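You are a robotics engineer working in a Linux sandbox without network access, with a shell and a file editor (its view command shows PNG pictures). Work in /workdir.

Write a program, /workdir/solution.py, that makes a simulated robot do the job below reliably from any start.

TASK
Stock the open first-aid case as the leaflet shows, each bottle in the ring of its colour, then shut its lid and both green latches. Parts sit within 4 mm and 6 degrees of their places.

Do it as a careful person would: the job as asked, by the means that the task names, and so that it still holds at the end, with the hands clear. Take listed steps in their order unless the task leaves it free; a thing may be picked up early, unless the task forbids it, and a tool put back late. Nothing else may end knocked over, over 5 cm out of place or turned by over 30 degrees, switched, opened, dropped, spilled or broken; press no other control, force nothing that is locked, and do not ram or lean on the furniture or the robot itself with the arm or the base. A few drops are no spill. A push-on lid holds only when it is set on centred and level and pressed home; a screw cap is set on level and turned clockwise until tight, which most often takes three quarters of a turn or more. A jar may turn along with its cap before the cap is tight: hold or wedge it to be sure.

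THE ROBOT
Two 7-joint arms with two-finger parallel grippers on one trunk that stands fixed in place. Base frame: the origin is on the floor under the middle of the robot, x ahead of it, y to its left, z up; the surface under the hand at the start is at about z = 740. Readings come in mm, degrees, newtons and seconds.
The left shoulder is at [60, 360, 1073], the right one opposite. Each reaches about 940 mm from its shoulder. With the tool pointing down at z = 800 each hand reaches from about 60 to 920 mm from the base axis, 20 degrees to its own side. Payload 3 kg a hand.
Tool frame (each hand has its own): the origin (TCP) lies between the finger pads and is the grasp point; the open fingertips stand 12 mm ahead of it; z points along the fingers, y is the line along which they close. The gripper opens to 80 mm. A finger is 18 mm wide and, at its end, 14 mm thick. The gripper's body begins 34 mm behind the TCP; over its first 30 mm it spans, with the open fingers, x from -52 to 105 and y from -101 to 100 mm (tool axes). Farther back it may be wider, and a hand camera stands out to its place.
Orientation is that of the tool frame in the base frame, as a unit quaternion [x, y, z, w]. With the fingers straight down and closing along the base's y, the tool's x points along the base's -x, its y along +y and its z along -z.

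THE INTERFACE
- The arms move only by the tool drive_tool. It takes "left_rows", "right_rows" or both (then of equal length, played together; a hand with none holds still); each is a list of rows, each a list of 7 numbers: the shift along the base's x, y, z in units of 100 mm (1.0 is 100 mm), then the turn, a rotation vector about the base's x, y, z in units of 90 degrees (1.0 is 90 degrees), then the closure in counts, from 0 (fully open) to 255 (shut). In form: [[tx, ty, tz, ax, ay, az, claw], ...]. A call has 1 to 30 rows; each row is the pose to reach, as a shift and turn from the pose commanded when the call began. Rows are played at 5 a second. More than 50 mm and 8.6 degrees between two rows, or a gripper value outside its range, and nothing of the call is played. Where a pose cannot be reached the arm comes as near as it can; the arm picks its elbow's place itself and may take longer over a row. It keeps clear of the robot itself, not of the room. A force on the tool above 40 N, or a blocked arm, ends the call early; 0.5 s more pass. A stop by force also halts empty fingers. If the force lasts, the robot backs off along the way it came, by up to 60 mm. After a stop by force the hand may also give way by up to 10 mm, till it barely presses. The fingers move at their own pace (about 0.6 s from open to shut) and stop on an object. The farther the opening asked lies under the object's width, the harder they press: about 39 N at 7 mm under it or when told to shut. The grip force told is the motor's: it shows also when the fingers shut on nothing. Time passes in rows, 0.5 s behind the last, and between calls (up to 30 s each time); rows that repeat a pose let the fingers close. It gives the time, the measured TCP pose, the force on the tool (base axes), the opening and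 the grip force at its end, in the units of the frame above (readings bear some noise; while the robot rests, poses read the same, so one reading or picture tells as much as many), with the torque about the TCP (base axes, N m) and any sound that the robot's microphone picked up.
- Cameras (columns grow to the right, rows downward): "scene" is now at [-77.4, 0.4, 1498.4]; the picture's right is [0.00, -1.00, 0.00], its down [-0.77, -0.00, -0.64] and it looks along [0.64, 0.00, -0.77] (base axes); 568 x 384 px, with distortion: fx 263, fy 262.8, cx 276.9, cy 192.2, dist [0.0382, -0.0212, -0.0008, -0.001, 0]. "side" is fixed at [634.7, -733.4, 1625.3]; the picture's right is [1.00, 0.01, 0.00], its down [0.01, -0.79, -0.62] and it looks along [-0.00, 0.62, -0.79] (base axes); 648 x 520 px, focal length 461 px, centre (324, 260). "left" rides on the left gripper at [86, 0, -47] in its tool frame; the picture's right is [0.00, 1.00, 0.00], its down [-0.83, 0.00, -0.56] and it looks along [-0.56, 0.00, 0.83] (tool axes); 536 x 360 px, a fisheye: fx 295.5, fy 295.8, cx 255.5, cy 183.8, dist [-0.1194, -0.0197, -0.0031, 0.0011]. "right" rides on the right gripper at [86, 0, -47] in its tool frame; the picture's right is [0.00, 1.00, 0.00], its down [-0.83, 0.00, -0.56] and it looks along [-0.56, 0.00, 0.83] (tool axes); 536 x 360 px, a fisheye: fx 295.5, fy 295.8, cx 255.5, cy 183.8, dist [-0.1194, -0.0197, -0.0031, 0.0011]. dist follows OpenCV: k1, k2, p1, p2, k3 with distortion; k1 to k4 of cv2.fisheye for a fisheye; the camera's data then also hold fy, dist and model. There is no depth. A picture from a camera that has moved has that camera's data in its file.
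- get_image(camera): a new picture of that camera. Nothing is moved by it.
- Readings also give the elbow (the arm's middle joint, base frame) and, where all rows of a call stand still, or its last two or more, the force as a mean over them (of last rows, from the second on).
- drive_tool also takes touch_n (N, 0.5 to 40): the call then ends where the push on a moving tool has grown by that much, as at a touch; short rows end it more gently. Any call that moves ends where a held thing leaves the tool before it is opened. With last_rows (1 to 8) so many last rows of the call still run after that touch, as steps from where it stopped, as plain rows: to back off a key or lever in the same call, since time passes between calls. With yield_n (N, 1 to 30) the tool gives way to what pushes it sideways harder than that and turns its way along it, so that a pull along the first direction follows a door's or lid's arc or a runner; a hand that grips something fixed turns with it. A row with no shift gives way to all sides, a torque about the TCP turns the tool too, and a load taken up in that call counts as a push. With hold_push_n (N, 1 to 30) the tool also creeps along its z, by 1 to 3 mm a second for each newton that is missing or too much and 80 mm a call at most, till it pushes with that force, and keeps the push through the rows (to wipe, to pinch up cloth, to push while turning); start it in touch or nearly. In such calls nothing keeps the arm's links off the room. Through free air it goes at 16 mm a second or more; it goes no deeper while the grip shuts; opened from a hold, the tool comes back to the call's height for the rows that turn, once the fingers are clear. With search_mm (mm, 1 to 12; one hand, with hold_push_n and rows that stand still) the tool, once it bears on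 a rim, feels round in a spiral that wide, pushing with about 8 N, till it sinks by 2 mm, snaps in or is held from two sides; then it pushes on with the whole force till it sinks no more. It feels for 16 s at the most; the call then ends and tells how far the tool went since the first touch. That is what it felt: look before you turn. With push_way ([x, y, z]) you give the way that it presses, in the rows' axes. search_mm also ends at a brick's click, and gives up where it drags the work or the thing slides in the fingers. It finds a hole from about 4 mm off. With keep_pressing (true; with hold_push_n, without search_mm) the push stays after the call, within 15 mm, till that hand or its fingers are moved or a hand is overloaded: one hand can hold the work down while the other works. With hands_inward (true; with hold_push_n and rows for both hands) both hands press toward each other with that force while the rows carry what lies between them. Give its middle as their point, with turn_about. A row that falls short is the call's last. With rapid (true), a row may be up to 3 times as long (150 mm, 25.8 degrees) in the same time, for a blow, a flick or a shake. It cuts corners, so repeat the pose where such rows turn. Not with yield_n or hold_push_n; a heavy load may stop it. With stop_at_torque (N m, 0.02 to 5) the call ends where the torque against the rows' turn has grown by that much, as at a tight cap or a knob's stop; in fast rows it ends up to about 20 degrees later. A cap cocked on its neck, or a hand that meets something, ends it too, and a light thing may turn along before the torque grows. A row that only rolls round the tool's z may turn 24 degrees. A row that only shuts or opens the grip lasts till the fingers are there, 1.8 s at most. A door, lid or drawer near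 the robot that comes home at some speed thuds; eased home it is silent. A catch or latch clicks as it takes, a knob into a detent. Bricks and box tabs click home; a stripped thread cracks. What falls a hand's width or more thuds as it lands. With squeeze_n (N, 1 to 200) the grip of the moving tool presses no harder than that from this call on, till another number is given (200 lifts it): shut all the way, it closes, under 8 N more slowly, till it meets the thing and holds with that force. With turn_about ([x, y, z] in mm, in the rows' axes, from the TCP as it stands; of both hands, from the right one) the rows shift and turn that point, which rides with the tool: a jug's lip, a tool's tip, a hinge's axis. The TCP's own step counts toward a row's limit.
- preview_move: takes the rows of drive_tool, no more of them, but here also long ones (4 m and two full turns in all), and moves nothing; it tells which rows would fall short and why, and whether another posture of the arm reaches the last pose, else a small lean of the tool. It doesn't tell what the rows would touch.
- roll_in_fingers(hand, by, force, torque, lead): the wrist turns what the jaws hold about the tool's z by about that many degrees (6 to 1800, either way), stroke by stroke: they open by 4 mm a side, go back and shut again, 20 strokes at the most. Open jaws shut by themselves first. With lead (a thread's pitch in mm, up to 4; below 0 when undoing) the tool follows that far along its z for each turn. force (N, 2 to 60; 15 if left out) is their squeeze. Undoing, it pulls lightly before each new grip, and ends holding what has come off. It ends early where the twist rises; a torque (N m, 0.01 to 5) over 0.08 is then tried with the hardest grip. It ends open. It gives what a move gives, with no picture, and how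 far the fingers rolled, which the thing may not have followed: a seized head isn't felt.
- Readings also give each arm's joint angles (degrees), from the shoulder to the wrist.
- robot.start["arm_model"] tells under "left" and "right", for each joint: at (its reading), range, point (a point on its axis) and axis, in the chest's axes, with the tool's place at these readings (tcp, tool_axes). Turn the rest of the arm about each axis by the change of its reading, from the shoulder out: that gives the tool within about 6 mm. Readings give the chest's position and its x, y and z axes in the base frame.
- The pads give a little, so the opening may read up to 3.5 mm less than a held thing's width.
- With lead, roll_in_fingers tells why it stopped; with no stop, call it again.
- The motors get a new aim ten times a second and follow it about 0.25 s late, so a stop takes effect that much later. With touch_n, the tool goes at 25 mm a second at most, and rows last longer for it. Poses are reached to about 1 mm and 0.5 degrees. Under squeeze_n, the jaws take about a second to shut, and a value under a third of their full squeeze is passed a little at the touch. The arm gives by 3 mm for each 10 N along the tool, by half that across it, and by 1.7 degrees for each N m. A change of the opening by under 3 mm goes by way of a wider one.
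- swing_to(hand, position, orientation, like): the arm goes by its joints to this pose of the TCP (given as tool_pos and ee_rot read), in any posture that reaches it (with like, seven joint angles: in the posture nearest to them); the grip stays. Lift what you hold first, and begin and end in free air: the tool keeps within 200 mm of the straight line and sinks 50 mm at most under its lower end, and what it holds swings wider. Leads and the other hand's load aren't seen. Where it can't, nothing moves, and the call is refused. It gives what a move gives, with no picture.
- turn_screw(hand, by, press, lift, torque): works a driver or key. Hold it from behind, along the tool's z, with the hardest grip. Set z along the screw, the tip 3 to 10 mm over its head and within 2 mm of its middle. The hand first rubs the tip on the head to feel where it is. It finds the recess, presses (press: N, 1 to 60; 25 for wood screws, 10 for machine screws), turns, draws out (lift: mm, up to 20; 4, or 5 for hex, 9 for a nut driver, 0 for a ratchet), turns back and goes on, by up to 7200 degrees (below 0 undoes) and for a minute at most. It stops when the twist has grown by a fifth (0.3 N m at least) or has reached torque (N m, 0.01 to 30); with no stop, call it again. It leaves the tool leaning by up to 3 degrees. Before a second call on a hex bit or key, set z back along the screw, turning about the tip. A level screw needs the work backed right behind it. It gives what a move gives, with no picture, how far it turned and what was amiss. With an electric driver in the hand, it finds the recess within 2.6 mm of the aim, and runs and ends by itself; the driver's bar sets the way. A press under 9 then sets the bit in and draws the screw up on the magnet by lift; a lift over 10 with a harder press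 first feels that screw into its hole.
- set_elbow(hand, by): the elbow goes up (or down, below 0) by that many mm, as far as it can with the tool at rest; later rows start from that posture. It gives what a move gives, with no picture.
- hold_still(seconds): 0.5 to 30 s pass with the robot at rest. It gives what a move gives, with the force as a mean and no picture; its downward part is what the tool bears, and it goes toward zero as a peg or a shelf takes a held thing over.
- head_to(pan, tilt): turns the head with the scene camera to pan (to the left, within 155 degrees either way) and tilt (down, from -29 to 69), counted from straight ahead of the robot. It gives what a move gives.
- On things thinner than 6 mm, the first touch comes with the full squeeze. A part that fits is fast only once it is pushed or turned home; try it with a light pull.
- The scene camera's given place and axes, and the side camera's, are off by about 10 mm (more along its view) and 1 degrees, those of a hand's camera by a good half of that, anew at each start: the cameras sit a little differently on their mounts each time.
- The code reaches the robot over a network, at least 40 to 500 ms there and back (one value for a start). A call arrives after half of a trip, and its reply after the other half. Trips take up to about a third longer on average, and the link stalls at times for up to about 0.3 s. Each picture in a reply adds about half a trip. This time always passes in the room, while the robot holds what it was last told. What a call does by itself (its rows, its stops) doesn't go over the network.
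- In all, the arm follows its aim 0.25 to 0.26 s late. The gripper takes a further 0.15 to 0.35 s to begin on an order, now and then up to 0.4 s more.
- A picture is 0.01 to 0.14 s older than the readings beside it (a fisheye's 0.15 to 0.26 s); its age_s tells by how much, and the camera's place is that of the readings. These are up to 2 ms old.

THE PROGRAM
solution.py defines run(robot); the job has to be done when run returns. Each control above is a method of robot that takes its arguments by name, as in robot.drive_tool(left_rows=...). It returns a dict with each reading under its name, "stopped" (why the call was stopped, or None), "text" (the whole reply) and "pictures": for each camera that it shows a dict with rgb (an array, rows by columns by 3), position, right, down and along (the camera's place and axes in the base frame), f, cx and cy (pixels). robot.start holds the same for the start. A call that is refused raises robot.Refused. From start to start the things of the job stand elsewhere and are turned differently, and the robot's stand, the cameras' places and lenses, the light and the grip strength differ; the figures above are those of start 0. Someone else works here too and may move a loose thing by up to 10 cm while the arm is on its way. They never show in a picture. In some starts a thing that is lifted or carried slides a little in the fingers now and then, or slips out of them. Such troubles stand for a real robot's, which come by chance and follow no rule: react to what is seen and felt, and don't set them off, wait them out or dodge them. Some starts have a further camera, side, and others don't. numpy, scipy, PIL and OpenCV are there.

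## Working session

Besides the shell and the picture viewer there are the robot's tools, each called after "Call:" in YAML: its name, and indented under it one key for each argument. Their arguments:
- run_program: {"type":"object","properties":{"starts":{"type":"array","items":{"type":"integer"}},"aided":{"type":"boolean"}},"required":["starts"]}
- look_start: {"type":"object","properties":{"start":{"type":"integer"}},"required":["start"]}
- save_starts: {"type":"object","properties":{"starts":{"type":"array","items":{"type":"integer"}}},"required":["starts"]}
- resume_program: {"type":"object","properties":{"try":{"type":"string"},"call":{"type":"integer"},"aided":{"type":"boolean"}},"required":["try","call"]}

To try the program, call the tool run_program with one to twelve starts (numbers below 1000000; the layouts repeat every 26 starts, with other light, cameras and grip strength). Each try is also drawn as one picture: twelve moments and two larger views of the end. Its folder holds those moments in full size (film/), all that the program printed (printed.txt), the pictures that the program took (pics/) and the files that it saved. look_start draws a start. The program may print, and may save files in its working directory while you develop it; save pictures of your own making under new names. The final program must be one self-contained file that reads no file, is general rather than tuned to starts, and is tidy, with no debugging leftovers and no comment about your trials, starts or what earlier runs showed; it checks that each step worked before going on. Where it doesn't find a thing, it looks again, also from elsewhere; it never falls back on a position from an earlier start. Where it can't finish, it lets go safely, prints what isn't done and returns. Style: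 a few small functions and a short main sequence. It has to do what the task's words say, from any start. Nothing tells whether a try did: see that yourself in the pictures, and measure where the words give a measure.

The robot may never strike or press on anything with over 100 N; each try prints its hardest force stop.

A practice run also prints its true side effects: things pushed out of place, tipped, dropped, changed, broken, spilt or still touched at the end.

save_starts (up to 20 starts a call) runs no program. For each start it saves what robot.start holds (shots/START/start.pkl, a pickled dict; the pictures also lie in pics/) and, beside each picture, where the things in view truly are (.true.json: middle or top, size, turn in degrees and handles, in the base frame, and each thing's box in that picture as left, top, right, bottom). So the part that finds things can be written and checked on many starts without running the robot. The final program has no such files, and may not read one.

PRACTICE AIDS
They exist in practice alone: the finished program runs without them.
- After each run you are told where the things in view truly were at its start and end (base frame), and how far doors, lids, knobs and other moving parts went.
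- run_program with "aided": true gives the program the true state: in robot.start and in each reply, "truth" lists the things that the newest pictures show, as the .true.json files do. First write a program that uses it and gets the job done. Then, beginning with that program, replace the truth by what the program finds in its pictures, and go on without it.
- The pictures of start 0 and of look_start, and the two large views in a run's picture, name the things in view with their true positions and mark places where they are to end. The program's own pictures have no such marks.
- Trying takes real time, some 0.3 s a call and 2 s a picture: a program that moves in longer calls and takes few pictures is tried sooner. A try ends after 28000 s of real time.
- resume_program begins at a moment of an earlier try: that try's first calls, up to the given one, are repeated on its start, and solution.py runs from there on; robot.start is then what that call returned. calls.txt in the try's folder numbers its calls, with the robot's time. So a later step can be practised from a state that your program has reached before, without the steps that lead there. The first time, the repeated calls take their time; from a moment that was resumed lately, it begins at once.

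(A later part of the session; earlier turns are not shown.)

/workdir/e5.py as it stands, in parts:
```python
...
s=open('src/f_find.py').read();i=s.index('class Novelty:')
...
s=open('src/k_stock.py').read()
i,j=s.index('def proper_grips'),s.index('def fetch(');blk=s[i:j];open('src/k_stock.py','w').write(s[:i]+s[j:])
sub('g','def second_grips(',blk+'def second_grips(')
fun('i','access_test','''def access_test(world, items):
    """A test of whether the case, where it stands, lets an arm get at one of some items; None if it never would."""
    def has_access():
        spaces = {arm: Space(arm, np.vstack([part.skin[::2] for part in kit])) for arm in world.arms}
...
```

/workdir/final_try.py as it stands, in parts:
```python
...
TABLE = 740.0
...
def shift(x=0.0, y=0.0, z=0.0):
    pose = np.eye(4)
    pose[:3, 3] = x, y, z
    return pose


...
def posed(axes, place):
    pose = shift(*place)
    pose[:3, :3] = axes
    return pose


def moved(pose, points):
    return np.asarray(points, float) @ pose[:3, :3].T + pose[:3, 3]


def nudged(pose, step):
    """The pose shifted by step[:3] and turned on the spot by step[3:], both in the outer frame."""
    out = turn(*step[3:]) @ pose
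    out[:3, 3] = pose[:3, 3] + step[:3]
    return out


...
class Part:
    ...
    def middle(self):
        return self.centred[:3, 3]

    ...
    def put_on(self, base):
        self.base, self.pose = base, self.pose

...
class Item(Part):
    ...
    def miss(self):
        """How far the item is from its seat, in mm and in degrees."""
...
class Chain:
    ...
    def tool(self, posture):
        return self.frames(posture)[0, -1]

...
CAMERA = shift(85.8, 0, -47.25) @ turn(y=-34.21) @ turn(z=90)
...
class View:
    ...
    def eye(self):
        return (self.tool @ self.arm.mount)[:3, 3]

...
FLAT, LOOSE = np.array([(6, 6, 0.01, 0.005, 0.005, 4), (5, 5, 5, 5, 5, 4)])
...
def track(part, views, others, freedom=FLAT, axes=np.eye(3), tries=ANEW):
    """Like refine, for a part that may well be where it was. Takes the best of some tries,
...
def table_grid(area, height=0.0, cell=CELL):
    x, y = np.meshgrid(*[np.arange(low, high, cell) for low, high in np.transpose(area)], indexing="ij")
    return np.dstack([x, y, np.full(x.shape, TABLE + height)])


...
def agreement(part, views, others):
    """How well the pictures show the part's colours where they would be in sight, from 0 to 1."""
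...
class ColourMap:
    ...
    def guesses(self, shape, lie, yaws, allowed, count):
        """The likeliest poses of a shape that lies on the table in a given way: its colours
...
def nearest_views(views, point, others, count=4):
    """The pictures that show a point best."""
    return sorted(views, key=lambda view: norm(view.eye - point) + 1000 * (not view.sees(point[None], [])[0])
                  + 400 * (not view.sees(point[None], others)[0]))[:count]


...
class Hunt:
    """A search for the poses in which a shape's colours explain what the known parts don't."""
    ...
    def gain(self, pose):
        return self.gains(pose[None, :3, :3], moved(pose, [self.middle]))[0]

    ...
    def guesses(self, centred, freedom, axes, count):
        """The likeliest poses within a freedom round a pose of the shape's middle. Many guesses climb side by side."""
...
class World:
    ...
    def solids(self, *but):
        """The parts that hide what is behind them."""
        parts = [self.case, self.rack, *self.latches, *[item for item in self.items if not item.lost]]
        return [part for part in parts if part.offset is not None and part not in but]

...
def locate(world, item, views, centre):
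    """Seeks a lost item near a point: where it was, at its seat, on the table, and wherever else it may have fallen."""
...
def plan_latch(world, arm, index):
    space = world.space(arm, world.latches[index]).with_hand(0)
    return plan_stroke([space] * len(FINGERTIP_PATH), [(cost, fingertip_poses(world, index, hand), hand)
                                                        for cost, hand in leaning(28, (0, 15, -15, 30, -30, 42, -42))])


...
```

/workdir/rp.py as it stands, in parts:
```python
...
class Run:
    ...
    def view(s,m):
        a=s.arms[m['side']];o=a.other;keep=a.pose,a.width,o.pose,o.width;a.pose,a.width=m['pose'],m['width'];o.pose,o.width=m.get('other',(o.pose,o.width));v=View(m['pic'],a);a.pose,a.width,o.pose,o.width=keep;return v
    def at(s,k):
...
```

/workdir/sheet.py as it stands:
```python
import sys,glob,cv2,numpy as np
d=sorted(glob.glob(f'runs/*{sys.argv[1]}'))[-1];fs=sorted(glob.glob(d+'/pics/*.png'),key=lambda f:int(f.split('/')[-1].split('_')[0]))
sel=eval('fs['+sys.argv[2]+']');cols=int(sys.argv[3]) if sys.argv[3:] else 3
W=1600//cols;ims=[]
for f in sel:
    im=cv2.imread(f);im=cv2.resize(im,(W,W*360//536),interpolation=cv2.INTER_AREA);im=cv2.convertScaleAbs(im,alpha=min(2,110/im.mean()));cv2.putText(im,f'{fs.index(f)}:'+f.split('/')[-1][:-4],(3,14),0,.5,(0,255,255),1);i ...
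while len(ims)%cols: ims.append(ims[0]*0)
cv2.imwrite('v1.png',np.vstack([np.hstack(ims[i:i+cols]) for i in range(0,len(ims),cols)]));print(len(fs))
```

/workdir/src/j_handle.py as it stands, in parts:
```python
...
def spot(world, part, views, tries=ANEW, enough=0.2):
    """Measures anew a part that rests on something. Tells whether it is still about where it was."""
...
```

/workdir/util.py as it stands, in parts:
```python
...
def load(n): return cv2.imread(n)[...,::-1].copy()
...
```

```bash
cd /workdir && cat src/l_shut.py; for n in 106 107 111; do echo; echo $n; awk '$4=="get_image"{printf "%s:%d ",n++,$2} ' runs/037_start$n/calls.txt | cut -c1-900; done
```

```text
# ---------------------------------------------------------------- shutting the case

LATCH_WIDTH, FOLDED = 45, -6
FINGERTIP_PATH = [(-17, 45), (-19, -5), (-17, -17), (-9, -23), (-2, -24), (-22, -15), (-25, 50)]


def leaning(best_lean, asides):
    """Costs and turns of the tool in the case's frame, with the fingers leaning toward the hinge; cheapest first."""
    return sorted([(abs(lean - best_lean) / 8 + abs(aside) / 8, turn(y=aside) @ downward(-90, -lean) @ twin)
                   for lean, aside, twin in product(range(0, 61, 5), asides, TWO_WAYS)], key=lambda option: option[0])


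def look_at_case(world):
    """Measures the case, its lid and its latches anew from the front."""
    middle = np.mean([part.middle for part in (world.case, *world.latches)], axis=0)
    views = [view for arm in world.arms for view in looks_at(world, arm, [
        (middle, yaw_of(world.case.pose) + 90 + 40 * arm.mirror, 58, 380)])]
    world.case.lost = not spot(world, world.case, views, enough=0.1)
    if world.case.lost:
        raise Trouble("the case is not where it was")
    log("lid", world.case, views, find_lid(world, views), world.lid_angle, np.array(world.latch_angles))
    find_lid(world, views)


def pinch_pose(world, index, lid_angle, hand):
    """Where the tool holds a latch by its sides as the lid comes down. The latch turns outward meanwhile;
    below a lid angle of zero it folds back."""
    latch_angle = np.interp(lid_angle, (FOLDED, 0, world.lid_angle * 0.75, world.lid_angle), (65, 100, 100, world.latch_angles[index]))
    latch = HINGE @ turn(x=-max(lid_angle, 0)) @ shift(80 * SIDES[index]) @ LATCH_PIVOT @ turn(x=-latch_angle)
    return world.case.pose @ shift(*moved(latch, (0, 0, -25))) @ hand @ shift(z=-3)


def plan_lid(world, arm):
    angles, spaces = np.linspace(world.lid_angle, FOLDED, 8), []
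    for lid_angle in angles:
        with world.supposing(world.case.pose, max(lid_angle, 0)):
            spaces.append(world.space(arm, *world.latches).with_hand(pick_opening(LATCH_WIDTH)))
    return plan_stroke(spaces, [(cost, [pinch_pose(world, index, lid_angle, hand) for lid_angle in angles], (index, hand))
                                for cost, hand in leaning(15, [0]) for index in (0, 1)])


def lower_lid(world):
    """Takes the lid by a latch and eases it down."""
    arm, approach = min(((arm, plan_lid(world, arm)) for arm in world.arms), key=lambda plan: plan[1].cost)
    if not approach:
        raise Trouble("the lid cannot be got at")
    index, hand = approach.twin
    park(world, arm.other)
    arm.jaws(pick_opening(LATCH_WIDTH))
    travel(world.space(arm), approach.postures[0])
    view = arm.look()
    spot(world, world.case, [view], LIKELY_STILL)
    if agreement(world.latches[index], [view], []) < 0.1:
        raise Trouble("the latch is not where it was")
    poses = [pinch_pose(world, index, lid_angle, hand) for lid_angle in np.arange(FOLDED, world.lid_angle, 3)[::-1]]
    arm.move(pinch_pose(world, index, world.lid_angle, hand), pace=5, rest=2, touch_n=4)
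    arm.jaws(0, squeeze=6)
    log("pinch", world.case, [view], arm.side, approach.cost, arm.width, agreement(world.latches[index], [view], []))
    if abs(arm.width - LATCH_WIDTH) < 4 and not arm.drive(*poses[:-5], pace=6, touch_n=15):
        arm.drive(*poses[-5:], pace=1.5, touch_n=10)
    log("home", world.case, [], moved(inv(world.case.pose), arm.pose[:3, 3]), arm.width)
    arm.jaws(pick_opening(LATCH_WIDTH))
    arm.move(shift(z=60) @ arm.aim, pace=8)
    find_lid(world, [arm.look()])


def fingertip_poses(world, index, hand):
    """The tool poses that take the fingertips' leading edge round a latch's pivot, and away again."""
    pivot = world.case.pose @ HINGE @ shift(80 * SIDES[index]) @ LATCH_PIVOT
    corners = moved(hand, list(product((-9, 9), (-14, 14), [12])))
    _, ahead, above = corners[corners[:, 1].argmax()]
    return [pivot @ shift(0, y - ahead, z - above) @ hand for y, z in FINGERTIP_PATH]


def plan_latch(world, arm, index):
    space = world.space(arm, world.latches[index]).with_hand(0)
    return plan_stroke([space] * len(FINGERTIP_PATH), [(cost, fingertip_poses(world, index, hand), hand)
                                                        for cost, hand in leaning(28, (0, 15, -15, 30, -30, 42, -42))])


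def can_shut(world):
    """Whether there is a way to lower the lid where the case stands, and then to shut each latch."""
    with world.supposing(world.case.pose, 0):
        latches = all(any(plan_latch(world, arm, index).cost < 10 for arm in world.arms) for index in (0, 1))
    return latches and any(plan_lid(world, arm) for arm in world.arms)


def shut_latch(world, index):
    """Folds a latch down with the fingertips till it snaps over its catch."""
    arm, approach = min(((arm, plan_latch(world, arm, index)) for arm in world.arms), key=lambda plan: plan[1].cost)
    if not approach:
        raise Trouble("a latch cannot be got at")
    park(world, arm.other)
    travel(world.space(arm), approach.postures[0])
    arm.jaws(0)
    poses = fingertip_poses(world, index, approach.twin)
    arm.move(poses[0], pace=5, touch_n=5)
    arm.clicks = 0
    world.pressed[index] = not arm.drive(*poses[1:-2], pace=3, rest=2, touch_n=7) or arm.clicks > 0
    if arm.clicks:
        world.latch_angles[index] = 0
    log("latch", world.case, [], arm.side, approach.cost, arm.clicks, step_to(arm.pose, poses[-3]))
    arm.move(*poses[-2:], pace=8)



106
0:8 1:14 2:24 3:29 4:33 5:37 6:40 7:43 8:48 9:55 10:58 11:62 12:66 13:69 14:73 15:76 16:111 17:115 18:121 19:132 20:139 21:145 22:147 23:175 24:177 25:183 26:186 27:199 28:203 29:209 30:219 31:225 32:232 33:233 34:249 35:253 36:264 37:268 38:272 39:276 40:303 41:308 42:322 43:325 44:329 45:333 46:346 47:350 48:353 49:357 50:363 51:367 52:370 53:375 54:381 55:386 56:390 57:394 58:408 59:413 60:416 61:419 62:427 63:430 64:433 65:437 66:446 67:450 68:454 69:457 70:469 71:472 72:475 73:479 74:485 75:488 76:491 77:494 78:500 79:504 80:507 81:511 82:524 83:529 84:539 85:543 86:547 87:551 88:565 89:569 90:571 91:576 92:582 93:585 94:588 95:592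 96:598 97:601 98:605 99:609 100:624 101:627 102:630 103:633 104:641 105:644 106:648 107:652 108:666 109:675 110:679 111:683 112:697 113:700 114:703 115:706 116:712 117:716 118:719 119:723 120:731 121:736 122:740 123:744 124:760 125:763 126:766 127:771 128

107
0:8 1:14 2:25 3:29 4:33 5:37 6:41 7:44 8:48 9:56 10:60 11:64 12:68 13:72 14:75 15:78 16:114 17:119 18:125 19:136 20:140 21:146 22:151 23:172 24:179 25:186 26:189 27:209 28:213 29:220 30:231 31:236 32:242 33:243 34:265 35:272 36:280 37:283 38:305 39:309 40:315 41:324 42:330 43:340 44:345 45:348 46:368 47:373 48:379 49:397 50:402 51:406 52:410 53:423 54:427 55:430 56:434 57:441 58:445 59:447 60:452 61:468 62:472 63:487 64:493 65:498 66:512 67:519 68:523 69:537 70:543 71:548 72:562 73:569 74:573 75:588 76:594 77:599 78:612 79:619 80:624 81:640 82:647 83:652 84:656 85:662 86:667 87:680 88:687 89:691 90:705 91:711 92:716 93:731 94:737 95:742 96:755 97:762 98:766 99:781 100:787 101:792 102:806 103:812 104:817 105:831 106:838 107:842 108:849 109:862 110:866 111:870 112:879 113:883 114:887 115:899 116:904 117:917 118:924 119:929 120:942 

111
0:9 1:15 2:27 3:31 4:37 5:42 6:46 7:50 8:55 9:63 10:67 11:72 12:77 13:81 14:84 15:88 16:122 17:127 18:134 19:146 20:153 21:159 22:161 23:183 24:185 25:193 26:196 27:209 28:214 29:221 30:235 31:242 32:247 33:251 34:256 35:279 36:285 37:291 38:297 39:312 40:318 41:324 42:330 43:343 44:349 45:355 46:361 47:374 48:380 49:386 50:392 51:405 52:411 53:417 54:423 55:436 56:442 57:448 58:454 59:467 60:472 61:478 62:485 63:497 64:503 65:509 66:516 67:528 68:534 69:540 70:546 71:559 72:565 73:570 74:577 75:589 76:595 77:601 78:607 
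```

```bash
cd /workdir && ls runs/037_start106/pics | head -8; python sheet.py 037_start106 30:46 4; cp v1.png v3.png; python sheet.py 037_start107 44:72 4; cp v1.png v4.png;  python sheet.py 037_start111 28:44 4; cp v1.png v5.png
```

```text
000_left.json
000_left.png
000_right.json
000_right.png
000_scene.json
000_scene.png
000_side.json
000_side.png
160
125
83
```

View /workdir/v3.png

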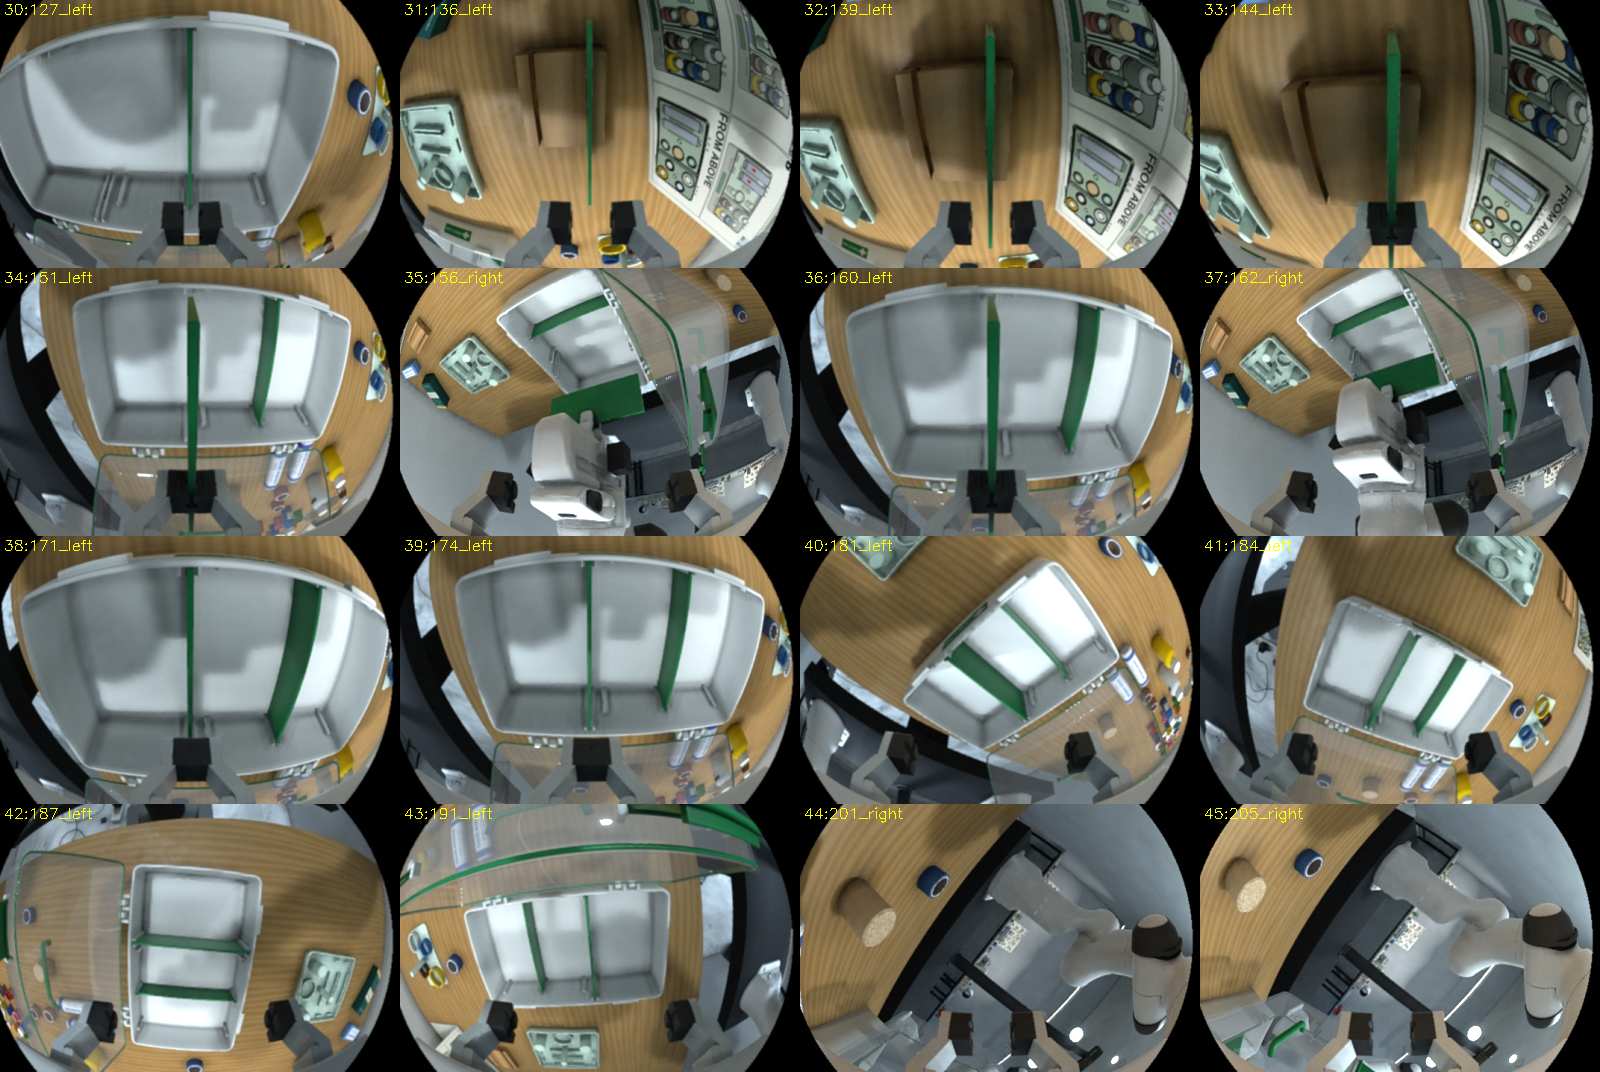

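View /workdir/v4.png

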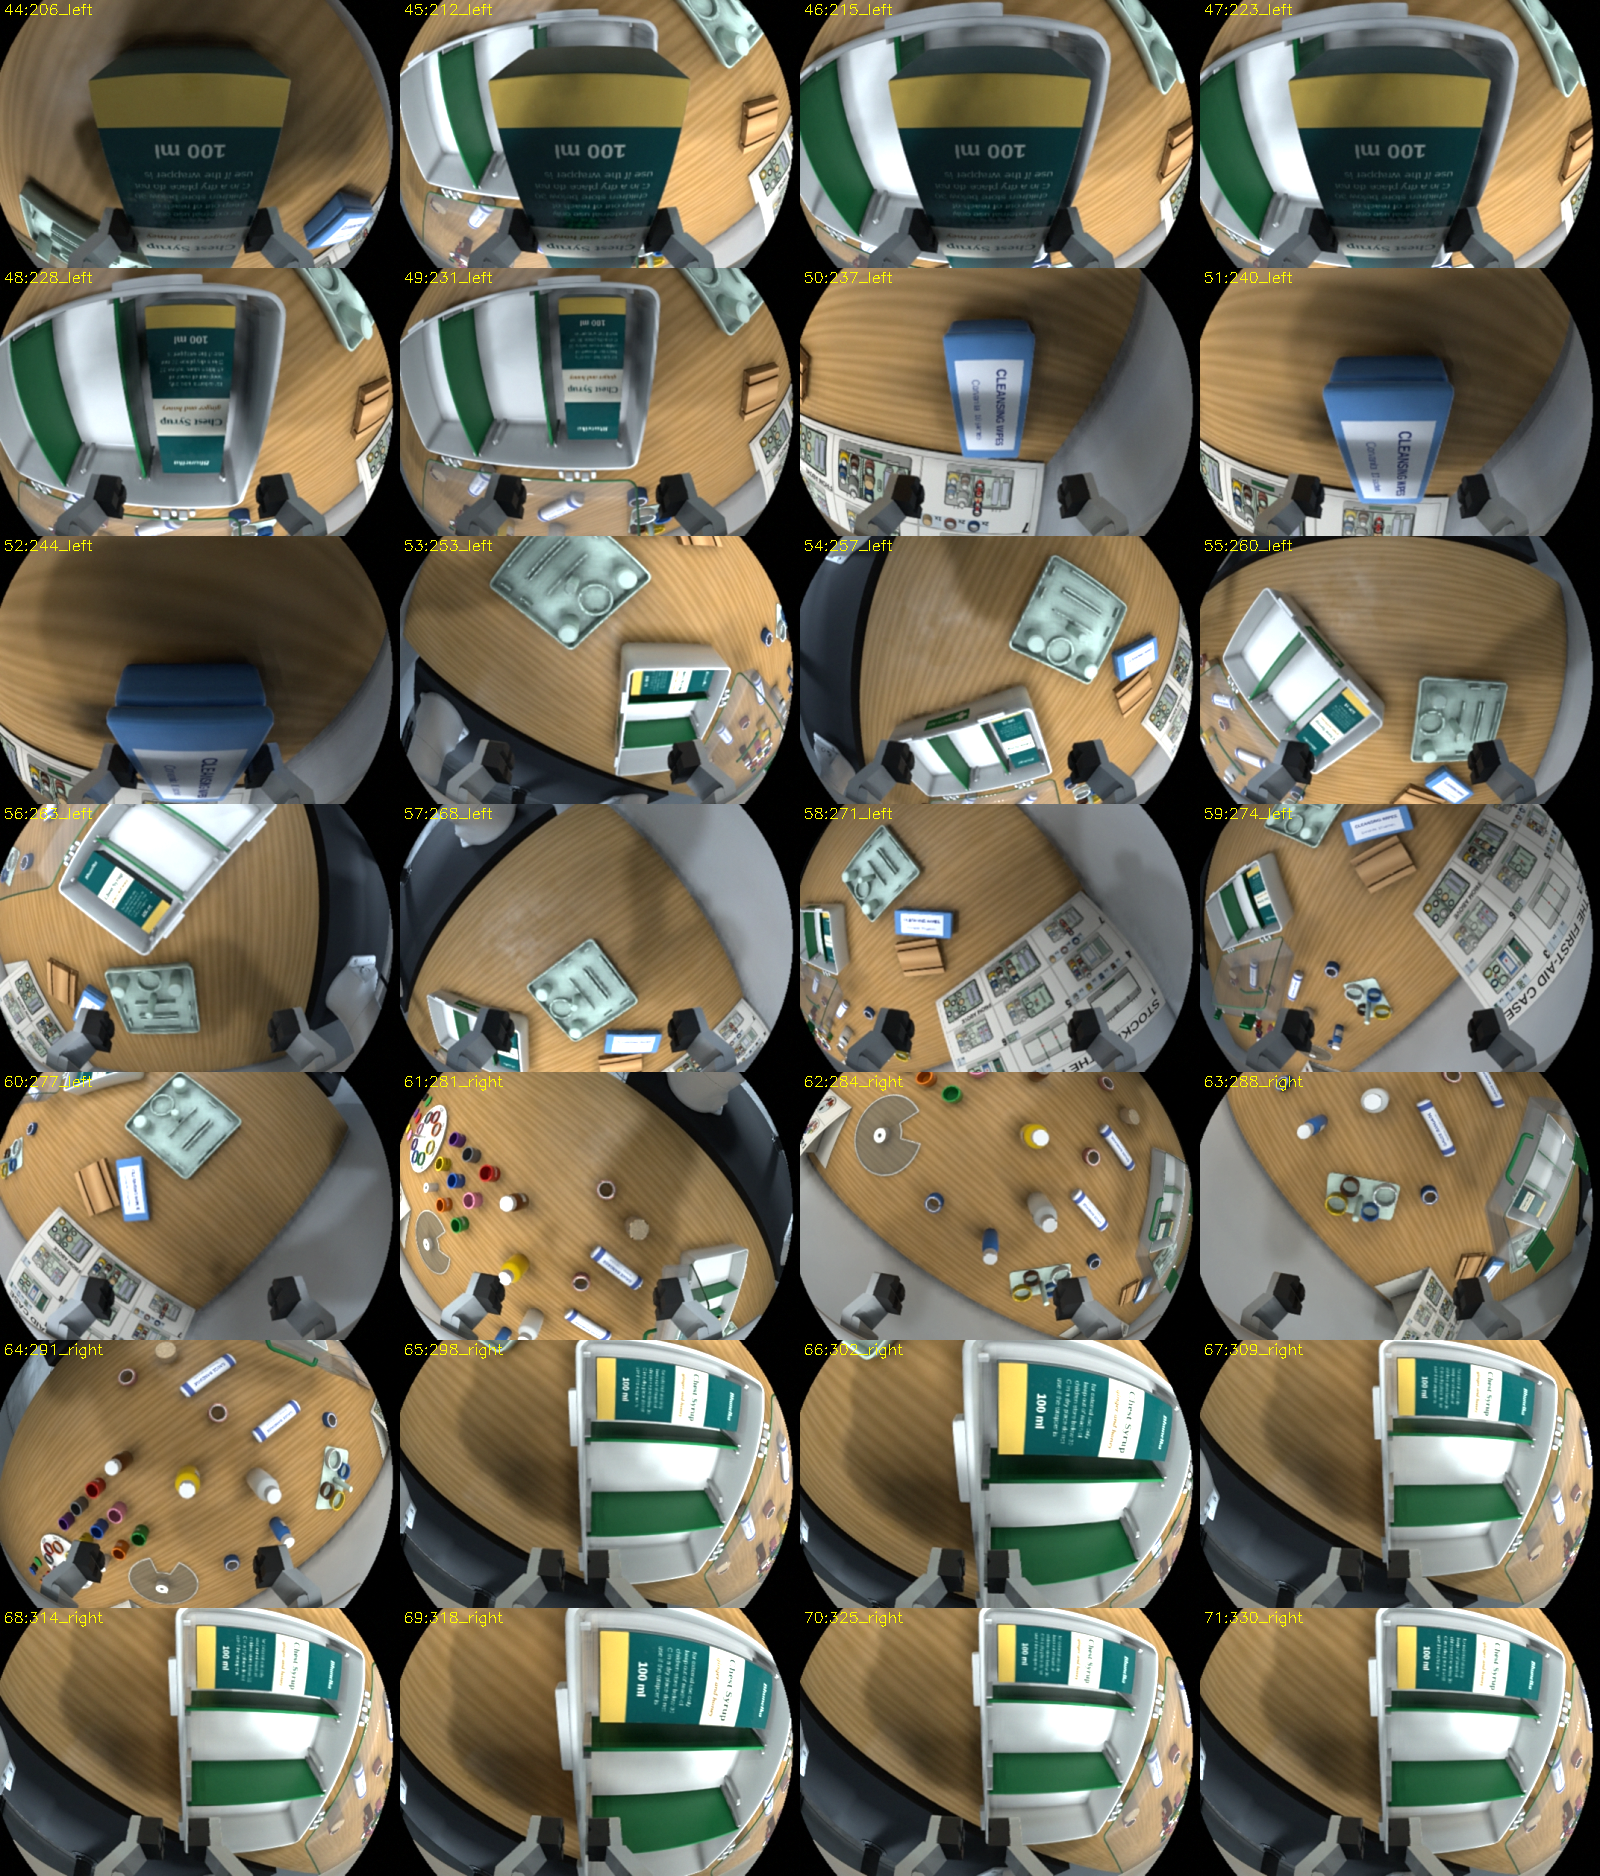

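View /workdir/v5.png

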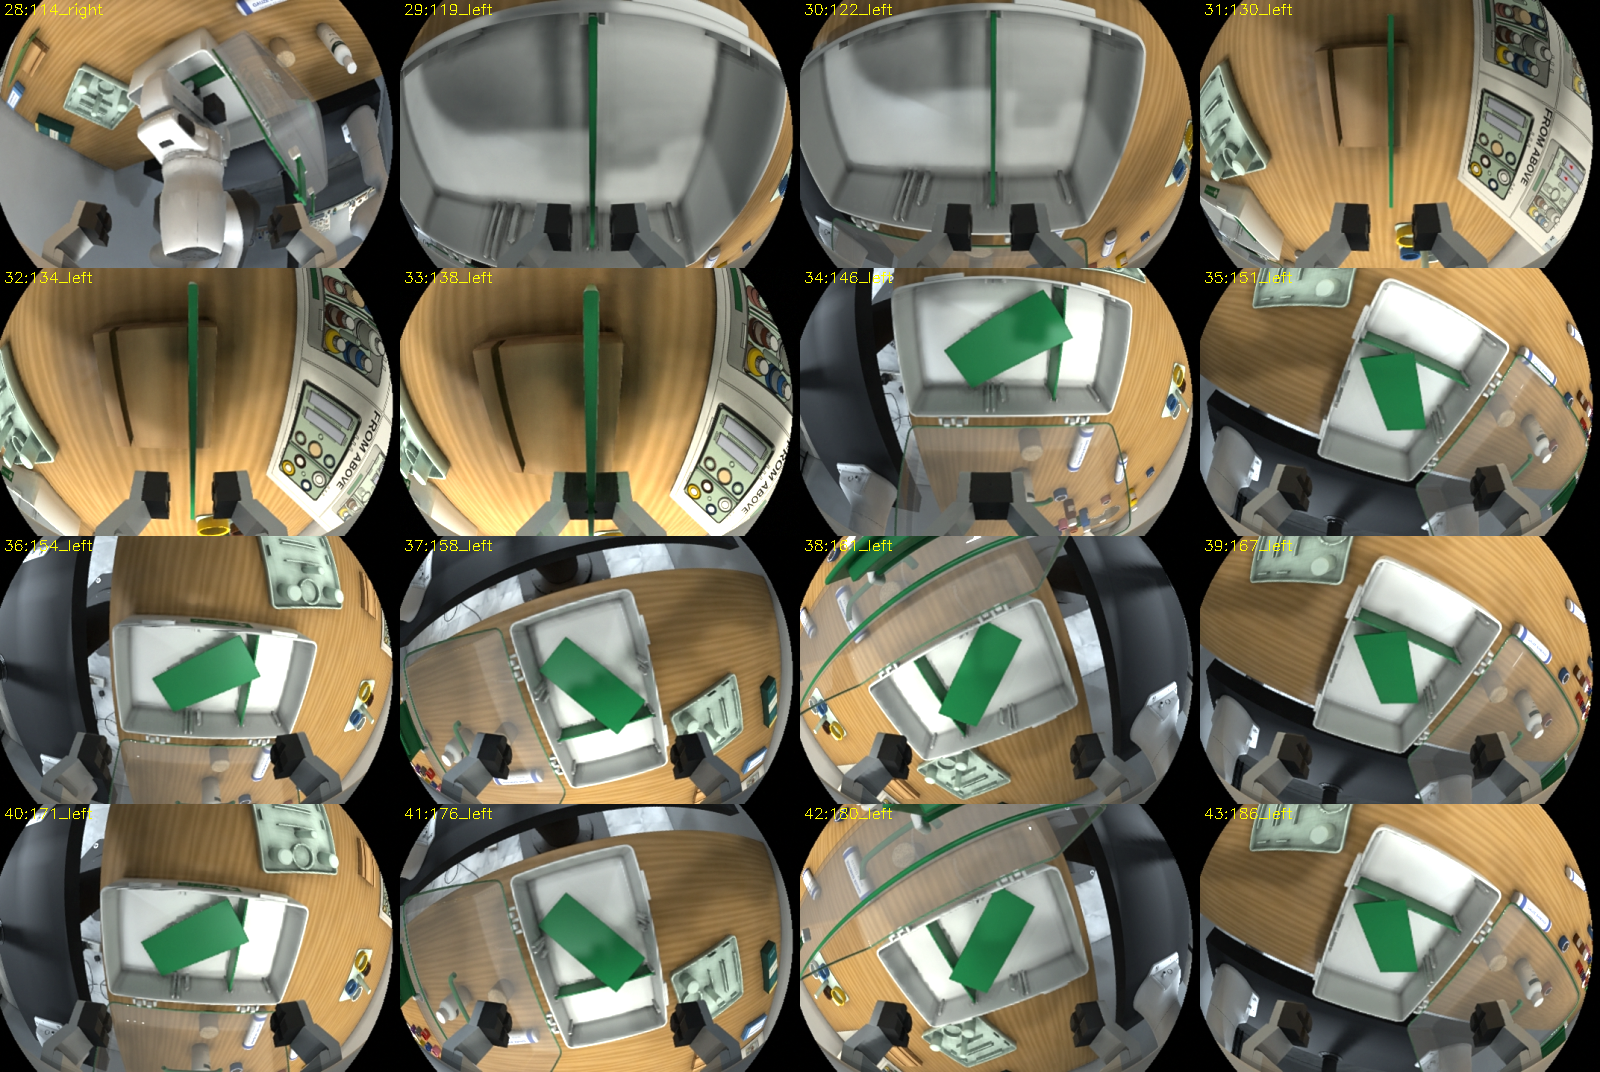

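```bash
cd /workdir
cat runs/037_start106/pics/181_left.json | head -c 700; echo; cat >> rp.py <<'E'
    def foreign(s,run,nums,width=80):
        "views from the pictures of another run of the same start"
        import json
        out=[]
        for n in nums:
            f=glob.glob(f'/workdir/runs/{run}/pics/{n}_*.png')[0];side=f.split('_')[-1][:-4];j=json.load(open(f[:-4]+'.json'));j['rgb']=cv2.imread(f)[...,::-1]
            T=posed(np.transpose([j['right'],j['down'],j['along']]),j['position'])@inv(CAMERA)
            a=s.arms[side];out.append(s.view(dict(pic=j,side=side,pose=T,width=width,other=(a.other.chain.tool(a.other.parked),80))))
        return out
E
cat > t21.py <<'E'
from rp import *
import dev;dev.log=lambda *a:print(a[0],*a[3:])
R=Run('038_start108');k=[k for k,r in enumerate(R.rec) if r['tag']=='latch'];print([R.rec[i]['line'] for i in k])
w,_,_=R.at(k[0]+2);P=w.case.pose
for st in [(0,0,0),(3,1,-1),(3,1,0),(0,0,-1),(5,0,0),(3,1,-.5)]:
    w.case.pose=nudged(P,np.array([st[0],st[1],0,0,0,st[2]]));print(st,[[round(plan_latch(w,a,i).cost,1) for a in w.arms] for i in (0,1)])
R=Run('038_start106');k=[k for k,r in enumerate(R.rec) if r['tag']=='insp'][1];w,it,_=R.at(k);V=R.foreign('037_start106',[181,184,187,191])
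it.put_on(None);it.lost=True;it.seated=False;it.pose=shift(z=20)@it.pose;c=np.r_[it.middle[:2],TABLE+25];spot(w,w.case,V);locate(w,it,V,c);print(it.middle,it.pose,it.miss())
E
python t21.py
```

```text
{"position": [643.2, 193.5, 1027.6], "right": [0.603, -0.7977, -0.0024], "down": [-0.6524, -0.4948, 0.5741], "along": [-0.4592, -0.3446, -0.8188], "f": 295.5, "cx": 255.5, "cy": 183.8, "fy": 295.8, "dist": [-0.1194, -0.0197, -0.0031, 0.0011], "model": "fisheye", "age_s": 0.197}
['1466s #320 latch case right 8.50 1 [0.0 -0.3 0.1 -0.0 0.1 -0.0]', '1526s #323 latch case left 7.34 1 [-0.2 0.1 -0.2 -0.2 0.1 0.0]']
(0, 0, 0) [[70.0, np.float64(8.5)], [np.float64(7.3), 70.0]]
(3, 1, -1) [[70.0, np.float64(8.4)], [70.0, 70.0]]
(3, 1, 0) [[70.0, np.float64(9.1)], [70.0, 70.0]]
(0, 0, -1) [[70.0, np.float64(7.9)], [np.float64(8.3), 70.0]]
(5, 0, 0) [[70.0, np.float64(9.5)], [70.0, 70.0]]
(3, 1, -0.5) [[70.0, np.float64(8.7)], [70.0, 70.0]]
spot 0.5473413685412056 [-0.65 -0.56 -0.    0.   -0.    0.09]
seek False 0.5526928126506913 [-0.96 -1.19 13.14] 0.03881867944239253 True
[492.67  76.89 778.14] [[ -0.14   0.99  -0.   492.69]
 [ -0.99  -0.14   0.    76.88]
 [  0.     0.     1.   744.14]
 [  0.     0.     0.     1.  ]] [0.73 0.12]
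```

```bash
cd /workdir && cat > t21.py <<'E'
from rp import *
import dev;dev.log=lambda *a:print(a[0],*a[3:])
R=Run('038_start106');k=[k for k,r in enumerate(R.rec) if r['tag']=='insp'][1];w,it,_=R.at(k)
ns=sorted(int(f.split('/')[-1].split('_')[0]) for f in glob.glob('runs/037_start106/pics/*.png'))
for n in ns[43:60]:
    v,=R.foreign('037_start106',[n]);print(n,v.arm.side,v.tool[:3,3],v.tool[:3,2],v.tool[:3,1])
print([l.middle for l in w.latches])
V=R.foreign('037_start106',[181,184,187,191]);spot(w,w.case,V)
o=w.solids(it);print('seat',track(it,V,o,FLAT/3),agreement(it,V,o),[ (round(track(it,[v],o,FLAT/30),2),round(agreement(it,[v],o),2)) for v in V])
P=it.pose
for dx in (0,1,-1,2):
    it.put_on(None);it.lost=True;it.seated=False;it.pose=shift(dx,0,20)@P;c=np.r_[it.middle[:2],TABLE+25];locate(w,it,V,c)
E
python t21.py
```

```text
191 left [483.12  19.7  996.99] [-0.04 -0.17 -0.98] [-0.97  0.23  0.  ]
201 right [ 584.15 -242.3   893.93] [-0.87 -0.28 -0.4 ] [-0.16 -0.61  0.78]
205 right [ 584.24 -242.4   943.93] [-0.87 -0.28 -0.4 ] [-0.16 -0.61  0.78]
213 right [ 473.48 -184.33 1000.69] [-0.02  0.18 -0.98] [0.99 0.11 0.  ]
217 right [ 478.53 -237.24 1007.62] [-0.37  0.09 -0.93] [0.24 0.97 0.  ]
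220 right [ 428.47 -318.84  986.27] [ 0.01  0.01 -1.  ] [-0.83  0.56  0.  ]
223 right [ 514.86 -280.36 1001.08] [ 0.11 -0.14 -0.98] [-0.81 -0.59 -0.  ]
228 left [ 455.94  349.55 1070.49] [-0.37  0.31 -0.87] [0.64 0.77 0.  ]
231 left [ 721.96  419.71 1087.72] [-0.16  0.13 -0.98] [0.64 0.77 0.  ]
234 left [ 731.28  231.84 1102.93] [-0.01  0.02 -1.  ] [ 0.86  0.5  -0.  ]
237 left [ 604.08  364.55 1079.64] [-0.26 -0.21 -0.94] [-0.64  0.77  0.  ]
242 right [ 465.26 -347.97 1072.35] [-0.37 -0.32 -0.87] [-0.64  0.77 -0.  ]
245 right [ 731.21 -418.9  1092.18] [-0.17 -0.14 -0.98] [-0.64  0.77  0.  ]
248 right [ 740.15 -230.69 1108.78] [-0.01 -0.02 -1.  ] [-0.87  0.5   0.  ]
251 right [ 605.83 -372.72 1084.02] [-0.25  0.21 -0.95] [ 0.64  0.77 -0.  ]
254 right [ 431.24 -108.09 1044.43] [ 0.01 -0.02 -1.  ] [ 0.93  0.36 -0.  ]
259 right [ 427.8  -238.96 1001.92] [-0.18 -0.   -0.98] [-0.02  1.   -0.  ]
[array([ 585.04,  -86.66, 1003.22]), array([ 426.74,  -63.44, 1003.12])]
spot 0.5781160597214735 [-0.68 -0.55 -0.    0.   -0.    0.08]
seat 0.5952801 0.5348060208212635 [(np.float32(0.58), np.float64(0.53)), (np.float32(0.76), np.float64(0.63)), (np.float32(0.65), np.float64(0.55)), (np.float32(0.47), np.float64(0.56))]
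seek False 0.5477207995189679 [-0.44 -0.09 13.14] 0.03879753924119045 True
seek False 0.5477207995189679 [-1.44 -0.09 13.14] 0.03879753924119045 True
seek False 0.5477207995189679 [ 0.56 -0.09 13.14] 0.03879753924119045 True
seek False 0.5477207995189679 [-2.44 -0.09 13.14] 0.03879753924119045 True
```

```bash
cd /workdir && grep -l "sweep" runs/*/log.txt | while read f; do echo $f $(grep sweep $f | head -3 | cut -c1-60 | tr '\n' ';'); done | tail -30; cat > t22.py <<'E'
from rp import *
import dev,time,sys;dev.log=lambda *a:None
R=Run(sys.argv[1]);w,it,V=R.at(int(sys.argv[2]));print(it.name,it.lost,it.middle);it.lost=True
t=time.time();out=[]
o=w.solids(it)
for c in table_grid([(320,-540),(1000,700)],25,270).reshape(-1,3):
    h=Hunt(nearest_views(V,c,[w.case,w.lid],3),it.shape,o);p=h.guesses(shift(*c),(90,90,10,120,120,120),np.eye(3),1)[0];out.append((h.gain(p),moved(p,it.shape.middle)))
for g,m in sorted(out,key=lambda x:-x[0])[:4]: print(round(g,2),m)
print(time.time()-t)
E
python t22.py 038_start123 116; python t22.py 038_start123 132
```

```text
runs/027_start30/log.txt 979s #115 sweep bottle carrier ['bottle carrier'];1078s #118 sweep bottle carrier ['bottle carrier'];2147s #333 sweep pink roll ['pink roll'];
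runs/027_start33/log.txt 1078s #196 sweep gauze bandage [];1520s #258 sweep pink roll [];1684s #284 sweep blue roll ['blue roll'];
runs/027_start34/log.txt 964s #130 sweep low divider [];1164s #153 sweep low divider [];2646s #384 sweep pink roll ['pink roll'];
runs/027_start36/log.txt 1153s #220 sweep gauze bandage ['gauze bandage'];1385s #255 sweep blue roll ['blue roll'];1561s #273 sweep blue roll ['blue roll', 'pink roll'];
runs/027_start37/log.txt 1764s #292 sweep blue roll [];2054s #337 sweep blue roll [];2159s #341 sweep blue roll [];
runs/027_start38/log.txt 1375s #230 sweep gauze bandage ['gauze bandage'];1583s #256 sweep pink roll ['pink roll'];1680s #261 sweep pink roll ['pink roll'];
runs/027_start39/log.txt 611s #85 sweep bottle carrier ['bottle carrier'];690s #88 sweep bottle carrier ['bottle carrier'];
runs/028_start59/log.txt 1385s #306 sweep beige roll [];
runs/028_start61/log.txt 1723s #319 sweep blue roll [];1832s #323 sweep blue roll [];1939s #327 sweep blue roll [];
runs/028_start71/log.txt 771s #87 sweep iodine bottle [];
runs/029_start61/log.txt 800s #102 sweep iodine bottle [];
runs/029_start72/log.txt 690s #113 sweep saline bottle [];
runs/029_start79/log.txt 479s #64 sweep wipes pack [];
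runs/035_start84/log.txt 156s #1 sweep pink roll [];1750s #287 sweep pink roll [];
runs/038_start111/log.txt 1663s #300 sweep beige roll [];
runs/038_start123/log.txt 808s #116 sweep syrup carton ['syrup carton'];969s #132 sweep syrup carton ['syrup carton'];1043s #136 sweep syrup carton ['syrup carton'];
syrup carton True [ 552.02  115.86 1075.65]
0.46 [603.57 448.1  762.98]
0.3 [601.36 448.   769.85]
0.11 [1037.4   236.73  803.34]
0.1 [157.55  26.99 783.44]
21.402197122573853
syrup carton True [ 552.02  115.86 1075.65]
0.55 [603.17 442.91 767.12]
0.55 [603.52 443.01 767.44]
0.13 [ 188.79 -338.51  775.61]
0.12 [208.17 273.23 776.95]
22.434616804122925
```

```bash
cd /workdir && for a in "027_start30 115" "027_start30 333" "027_start33 284" "027_start34 384" "027_start36 220" "027_start36 255" "027_start38 230" "027_start38 256" "027_start39 85" "028_start71 87" "029_start72 113" "038_start111 300"; do (python t22.py $a 2>&1 | tail -6 | tr '\n' ' ' | sed "s/^/$a /"; echo) > "/tmp/o_$a.txt" & done; wait; cat /tmp/o_0*.txt | cut -c1-260; rm /tmp/o_0*.txt; nproc; sed -n 1,110p src/b_parts.py
```

```text
027_start30 333 pink roll True [682.15  42.42 852.5 ] 0.21 [1121.45 -136.38  782.06] 0.21 [1072.11  170.45  778.87] 0.21 [1116.87   41.49  770.55] 0.2 [902.76 590.23 775.9 ] 213.74692916870117 



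027_start36 255 blue roll True [595.3   73.84 843.5 ] 0.21 [1161.8  -248.12  779.3 ] 0.21 [1043.18  255.69  784.07] 0.21 [1135.61 -223.45  766.48] 0.2 [916.67 562.01 775.2 ] 213.26147365570068 

027_start38 256 pink roll True [ 401.38 -105.2   851.  ] 0.21 [1112.98 -136.68  778.67] 0.21 [1150.05  204.01  779.56] 0.21 [1048.4   -23.57  777.43] 0.2 [864.96 483.73 783.84] 214.95317721366882 
027_start39 85 bottle carrier True [342.79  10.57 850.12] 0.12 [883.81 301.23 779.72] 0.09 [800.98 786.77 807.78] 0.08 [854.27 289.3  811.64] 0.08 [1046.08 -437.67  793.97] 216.21889352798462 
028_start71 87 iodine bottle False [ 724.75 -311.75  756.5 ] 0.38 [ 727.75 -310.47  757.12] 0.25 [ 713.08 -315.27  776.9 ] 0.19 [1140.75   47.82  813.29] 0.14 [950.15 572.47 787.2 ] 214.8170609474182 
029_start72 113 saline bottle False [ 575.59 -313.53  788.  ] 0.26 [897.34 238.3  779.61] 0.23 [1127.71  -22.3   796.63] 0.21 [1109.92 -261.28  803.63] 0.21 [886.23 454.17 775.37] 216.01005744934082 
038_start111 300 beige roll False [ 451.09 -137.12  765.  ] 0.36 [ 820.59 -669.66  785.27] 0.36 [ 859.42 -574.91  771.42] 0.26 [ 888.8  -592.24  769.97] 0.13 [ 449.47 -131.49  777.42] 215.01434016227722 
2
# ---------------------------------------------------------------- the parts

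def block(colour, x, y, heights, half_x, half_y, corner=0.0, wall=0.0):
    """An upright prism with a rounded rectangle as its outline, hollow if it has a wall."""
    return colour, (x, y, *heights, half_x, half_y, corner, wall)


def disc(colour, x, y, heights, radius, wall=0.0):
    return block(colour, x, y, heights, radius, radius, radius, wall)


def outline(half_x, half_y, corner, spacing):
    """Evenly spaced points round a rounded rectangle, and the outward normals there."""
    corner, points, normals = max(corner, 0), [], []
    centres = np.array([(1, 1), (-1, 1), (-1, -1), (1, -1), (1, 1)]) * [half_x - corner, half_y - corner]
    for quarter in range(4):
        for bend, length in ((1, corner * np.pi / 2), (0, norm(centres[quarter + 1] - centres[quarter]))):
            count = max(int(length / spacing + 0.9), 2 * (length > 2))
            shares = (np.arange(count) + 0.5) / max(count, 1)
            heading = (quarter + shares ** bend) * np.pi / 2
            normals.append(np.c_[np.cos(heading), np.sin(heading)])
            points.append(centres[quarter] + corner * normals[-1]
                          + np.outer(shares * (1 - bend), centres[quarter + 1] - centres[quarter]))
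    return np.vstack(points), np.vstack(normals)


def spread(low, high, spacing):
    return np.linspace(low, high, int(np.ceil((high - low) / spacing)) + 1)


def at_heights(points, directions, heights):
    """Rows of a point and a direction, repeated at each height."""
    directions = np.broadcast_to(directions, (len(points), 3))
    return np.vstack([np.c_[points, np.full(len(points), height), directions] for height in heights])


class Shape:
    """A rigid body made of upright prisms, with points on its skin and on its edges."""

    def __init__(self, *pieces, spacing=4.0):
        self.pieces = np.array([piece for _, piece in pieces], float)
        skins, rims, colours, self.flanks = [], [], [], []
        for colour, (x, y, low, high, half_x, half_y, corner, wall) in pieces:
            for inset, way in ((0, 1), (wall, -1))[:1 + (wall > 0)]:
                points, out = outline(half_x - inset, half_y - inset, corner - inset, spacing)
                points, out = points + (x, y), np.c_[out * way, np.zeros(len(out))]
                skins.append(at_heights(points, out, spread(low, high, spacing)))
                rims.append(at_heights(points, np.cross(out, UP), (low, high)))
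            for inset in np.arange(1, wall or min(half_x, half_y), spacing):
                points = outline(half_x - inset, half_y - inset, corner - inset, spacing)[0] + (x, y)
                skins += [at_heights(points, UP, [high]), at_heights(points, -UP, [low])]
            colours += [colour] * (sum(map(len, skins)) - len(colours))
            if high - low > 9:
                self.flanks.append((outline(half_x, half_y, corner, 0.5)[0] + (x, y), spread(low + 2, high - 2, spacing)))
        skin, normals = np.hsplit(np.vstack(skins), 2)
        bare = self.distance(skin + normals * 0.1) > 0
        self.skin, self.normals, self.colours = skin[bare], normals[bare], np.array(colours)[bare]
        rims = np.vstack(rims)
        self.rims = np.delete(rims, cKDTree(rims[:, :3]).query_pairs(0.45, output_type="ndarray")[:, 0], axis=0)
        self.middle = (self.skin.min(0) + self.skin.max(0)) / 2
        self.size = np.ptp(self.skin, axis=0)

    def distance(self, points):
        """How far points are from the shape; negative inside."""
        x, y, low, high, half_x, half_y, corner, wall = self.pieces.T
        beyond = np.array([abs(points[:, :1] - x) - half_x, abs(points[:, 1:2] - y) - half_y]) + corner
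        flat = norm(np.maximum(beyond, 0), axis=0) + np.minimum(beyond.max(0), 0) - corner
        beyond = np.array([np.where(wall > 0, np.maximum(flat, -flat - wall), flat),
                           np.maximum(low - points[:, 2:], points[:, 2:] - high)])
        return (norm(np.maximum(beyond, 0), axis=0) + np.minimum(beyond.max(0), 0)).min(1)

    def edges(self, eye):
        """Points on the rims and on the outlines seen from the eye, and the directions of the edges there."""
        rows = [self.rims]
        for points, heights in self.flanks:
            bearings = (points - eye[:2]) @ [1, 1j]
            bearings = np.angle(bearings / bearings.mean())
            rows.append(at_heights(points[[bearings.argmin(), bearings.argmax()]], UP, heights))
        return np.hsplit(np.vstack(rows), 2)

    def hides(self, eye, points):
        """Which of the points the shape hides from the eye."""
        hidden, rays, radius = np.zeros(len(points), bool), unit(points - eye) + 1e-9, norm(self.size) / 2
        near = norm(np.cross(rays, self.middle - eye), axis=1) < radius
        if near.any():
            rays, depths = rays[near].T[..., None], norm(points[near] - eye, axis=1)[:, None]
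            x, y, low, high, half_x, half_y, corner, wall = self.pieces.T
            flat = np.hypot(rays[0], rays[1])
            closest = ((x - eye[0]) * rays[0] + (y - eye[1]) * rays[1]) / flat
            aside = (x - eye[0]) ** 2 + (y - eye[1]) ** 2 - closest ** 2
            middles = np.array([(x - eye[0]) / rays[0], (y - eye[1]) / rays[1], closest / flat])
            spans = []
            for inset in (0.05, wall - 0.05):
                chord = np.sqrt(np.maximum((np.hypot(half_x - corner, half_y - corner) + corner - inset) ** 2 - aside, 0))
                halves = np.array([(half_x - inset) / abs(rays[0]), (half_y - inset) / abs(rays[1]), chord / flat])
                spans += [(middles - halves).max(0), (middles + halves).min(0)]
            levels = (low - eye[2]) / rays[2], (high - eye[2]) / rays[2]
            enter = np.maximum(np.maximum(spans[0], np.minimum(*levels)), 0)
            enter = np.where((wall > 0) & (enter > spans[2]) & (enter < spans[3]), spans[3], enter)
            hidden[near] = (np.minimum(np.minimum(spans[1], np.maximum(*levels)), depths - 0.5) > enter).any(1)
        return hidden


def bottle_shape(colour, radius, height):
    shape = Shape(disc(colour, 0, 0, (2.2, height - 34), radius), disc("white", 0, 0, (height - 20, height), 13),
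                  disc(colour, 0, 0, (0, height - 26), radius / 2 + 5.5))
    shape.rims = shape.rims[abs(shape.rims[:, 2] - height + 30) > 5]
    return shape
```

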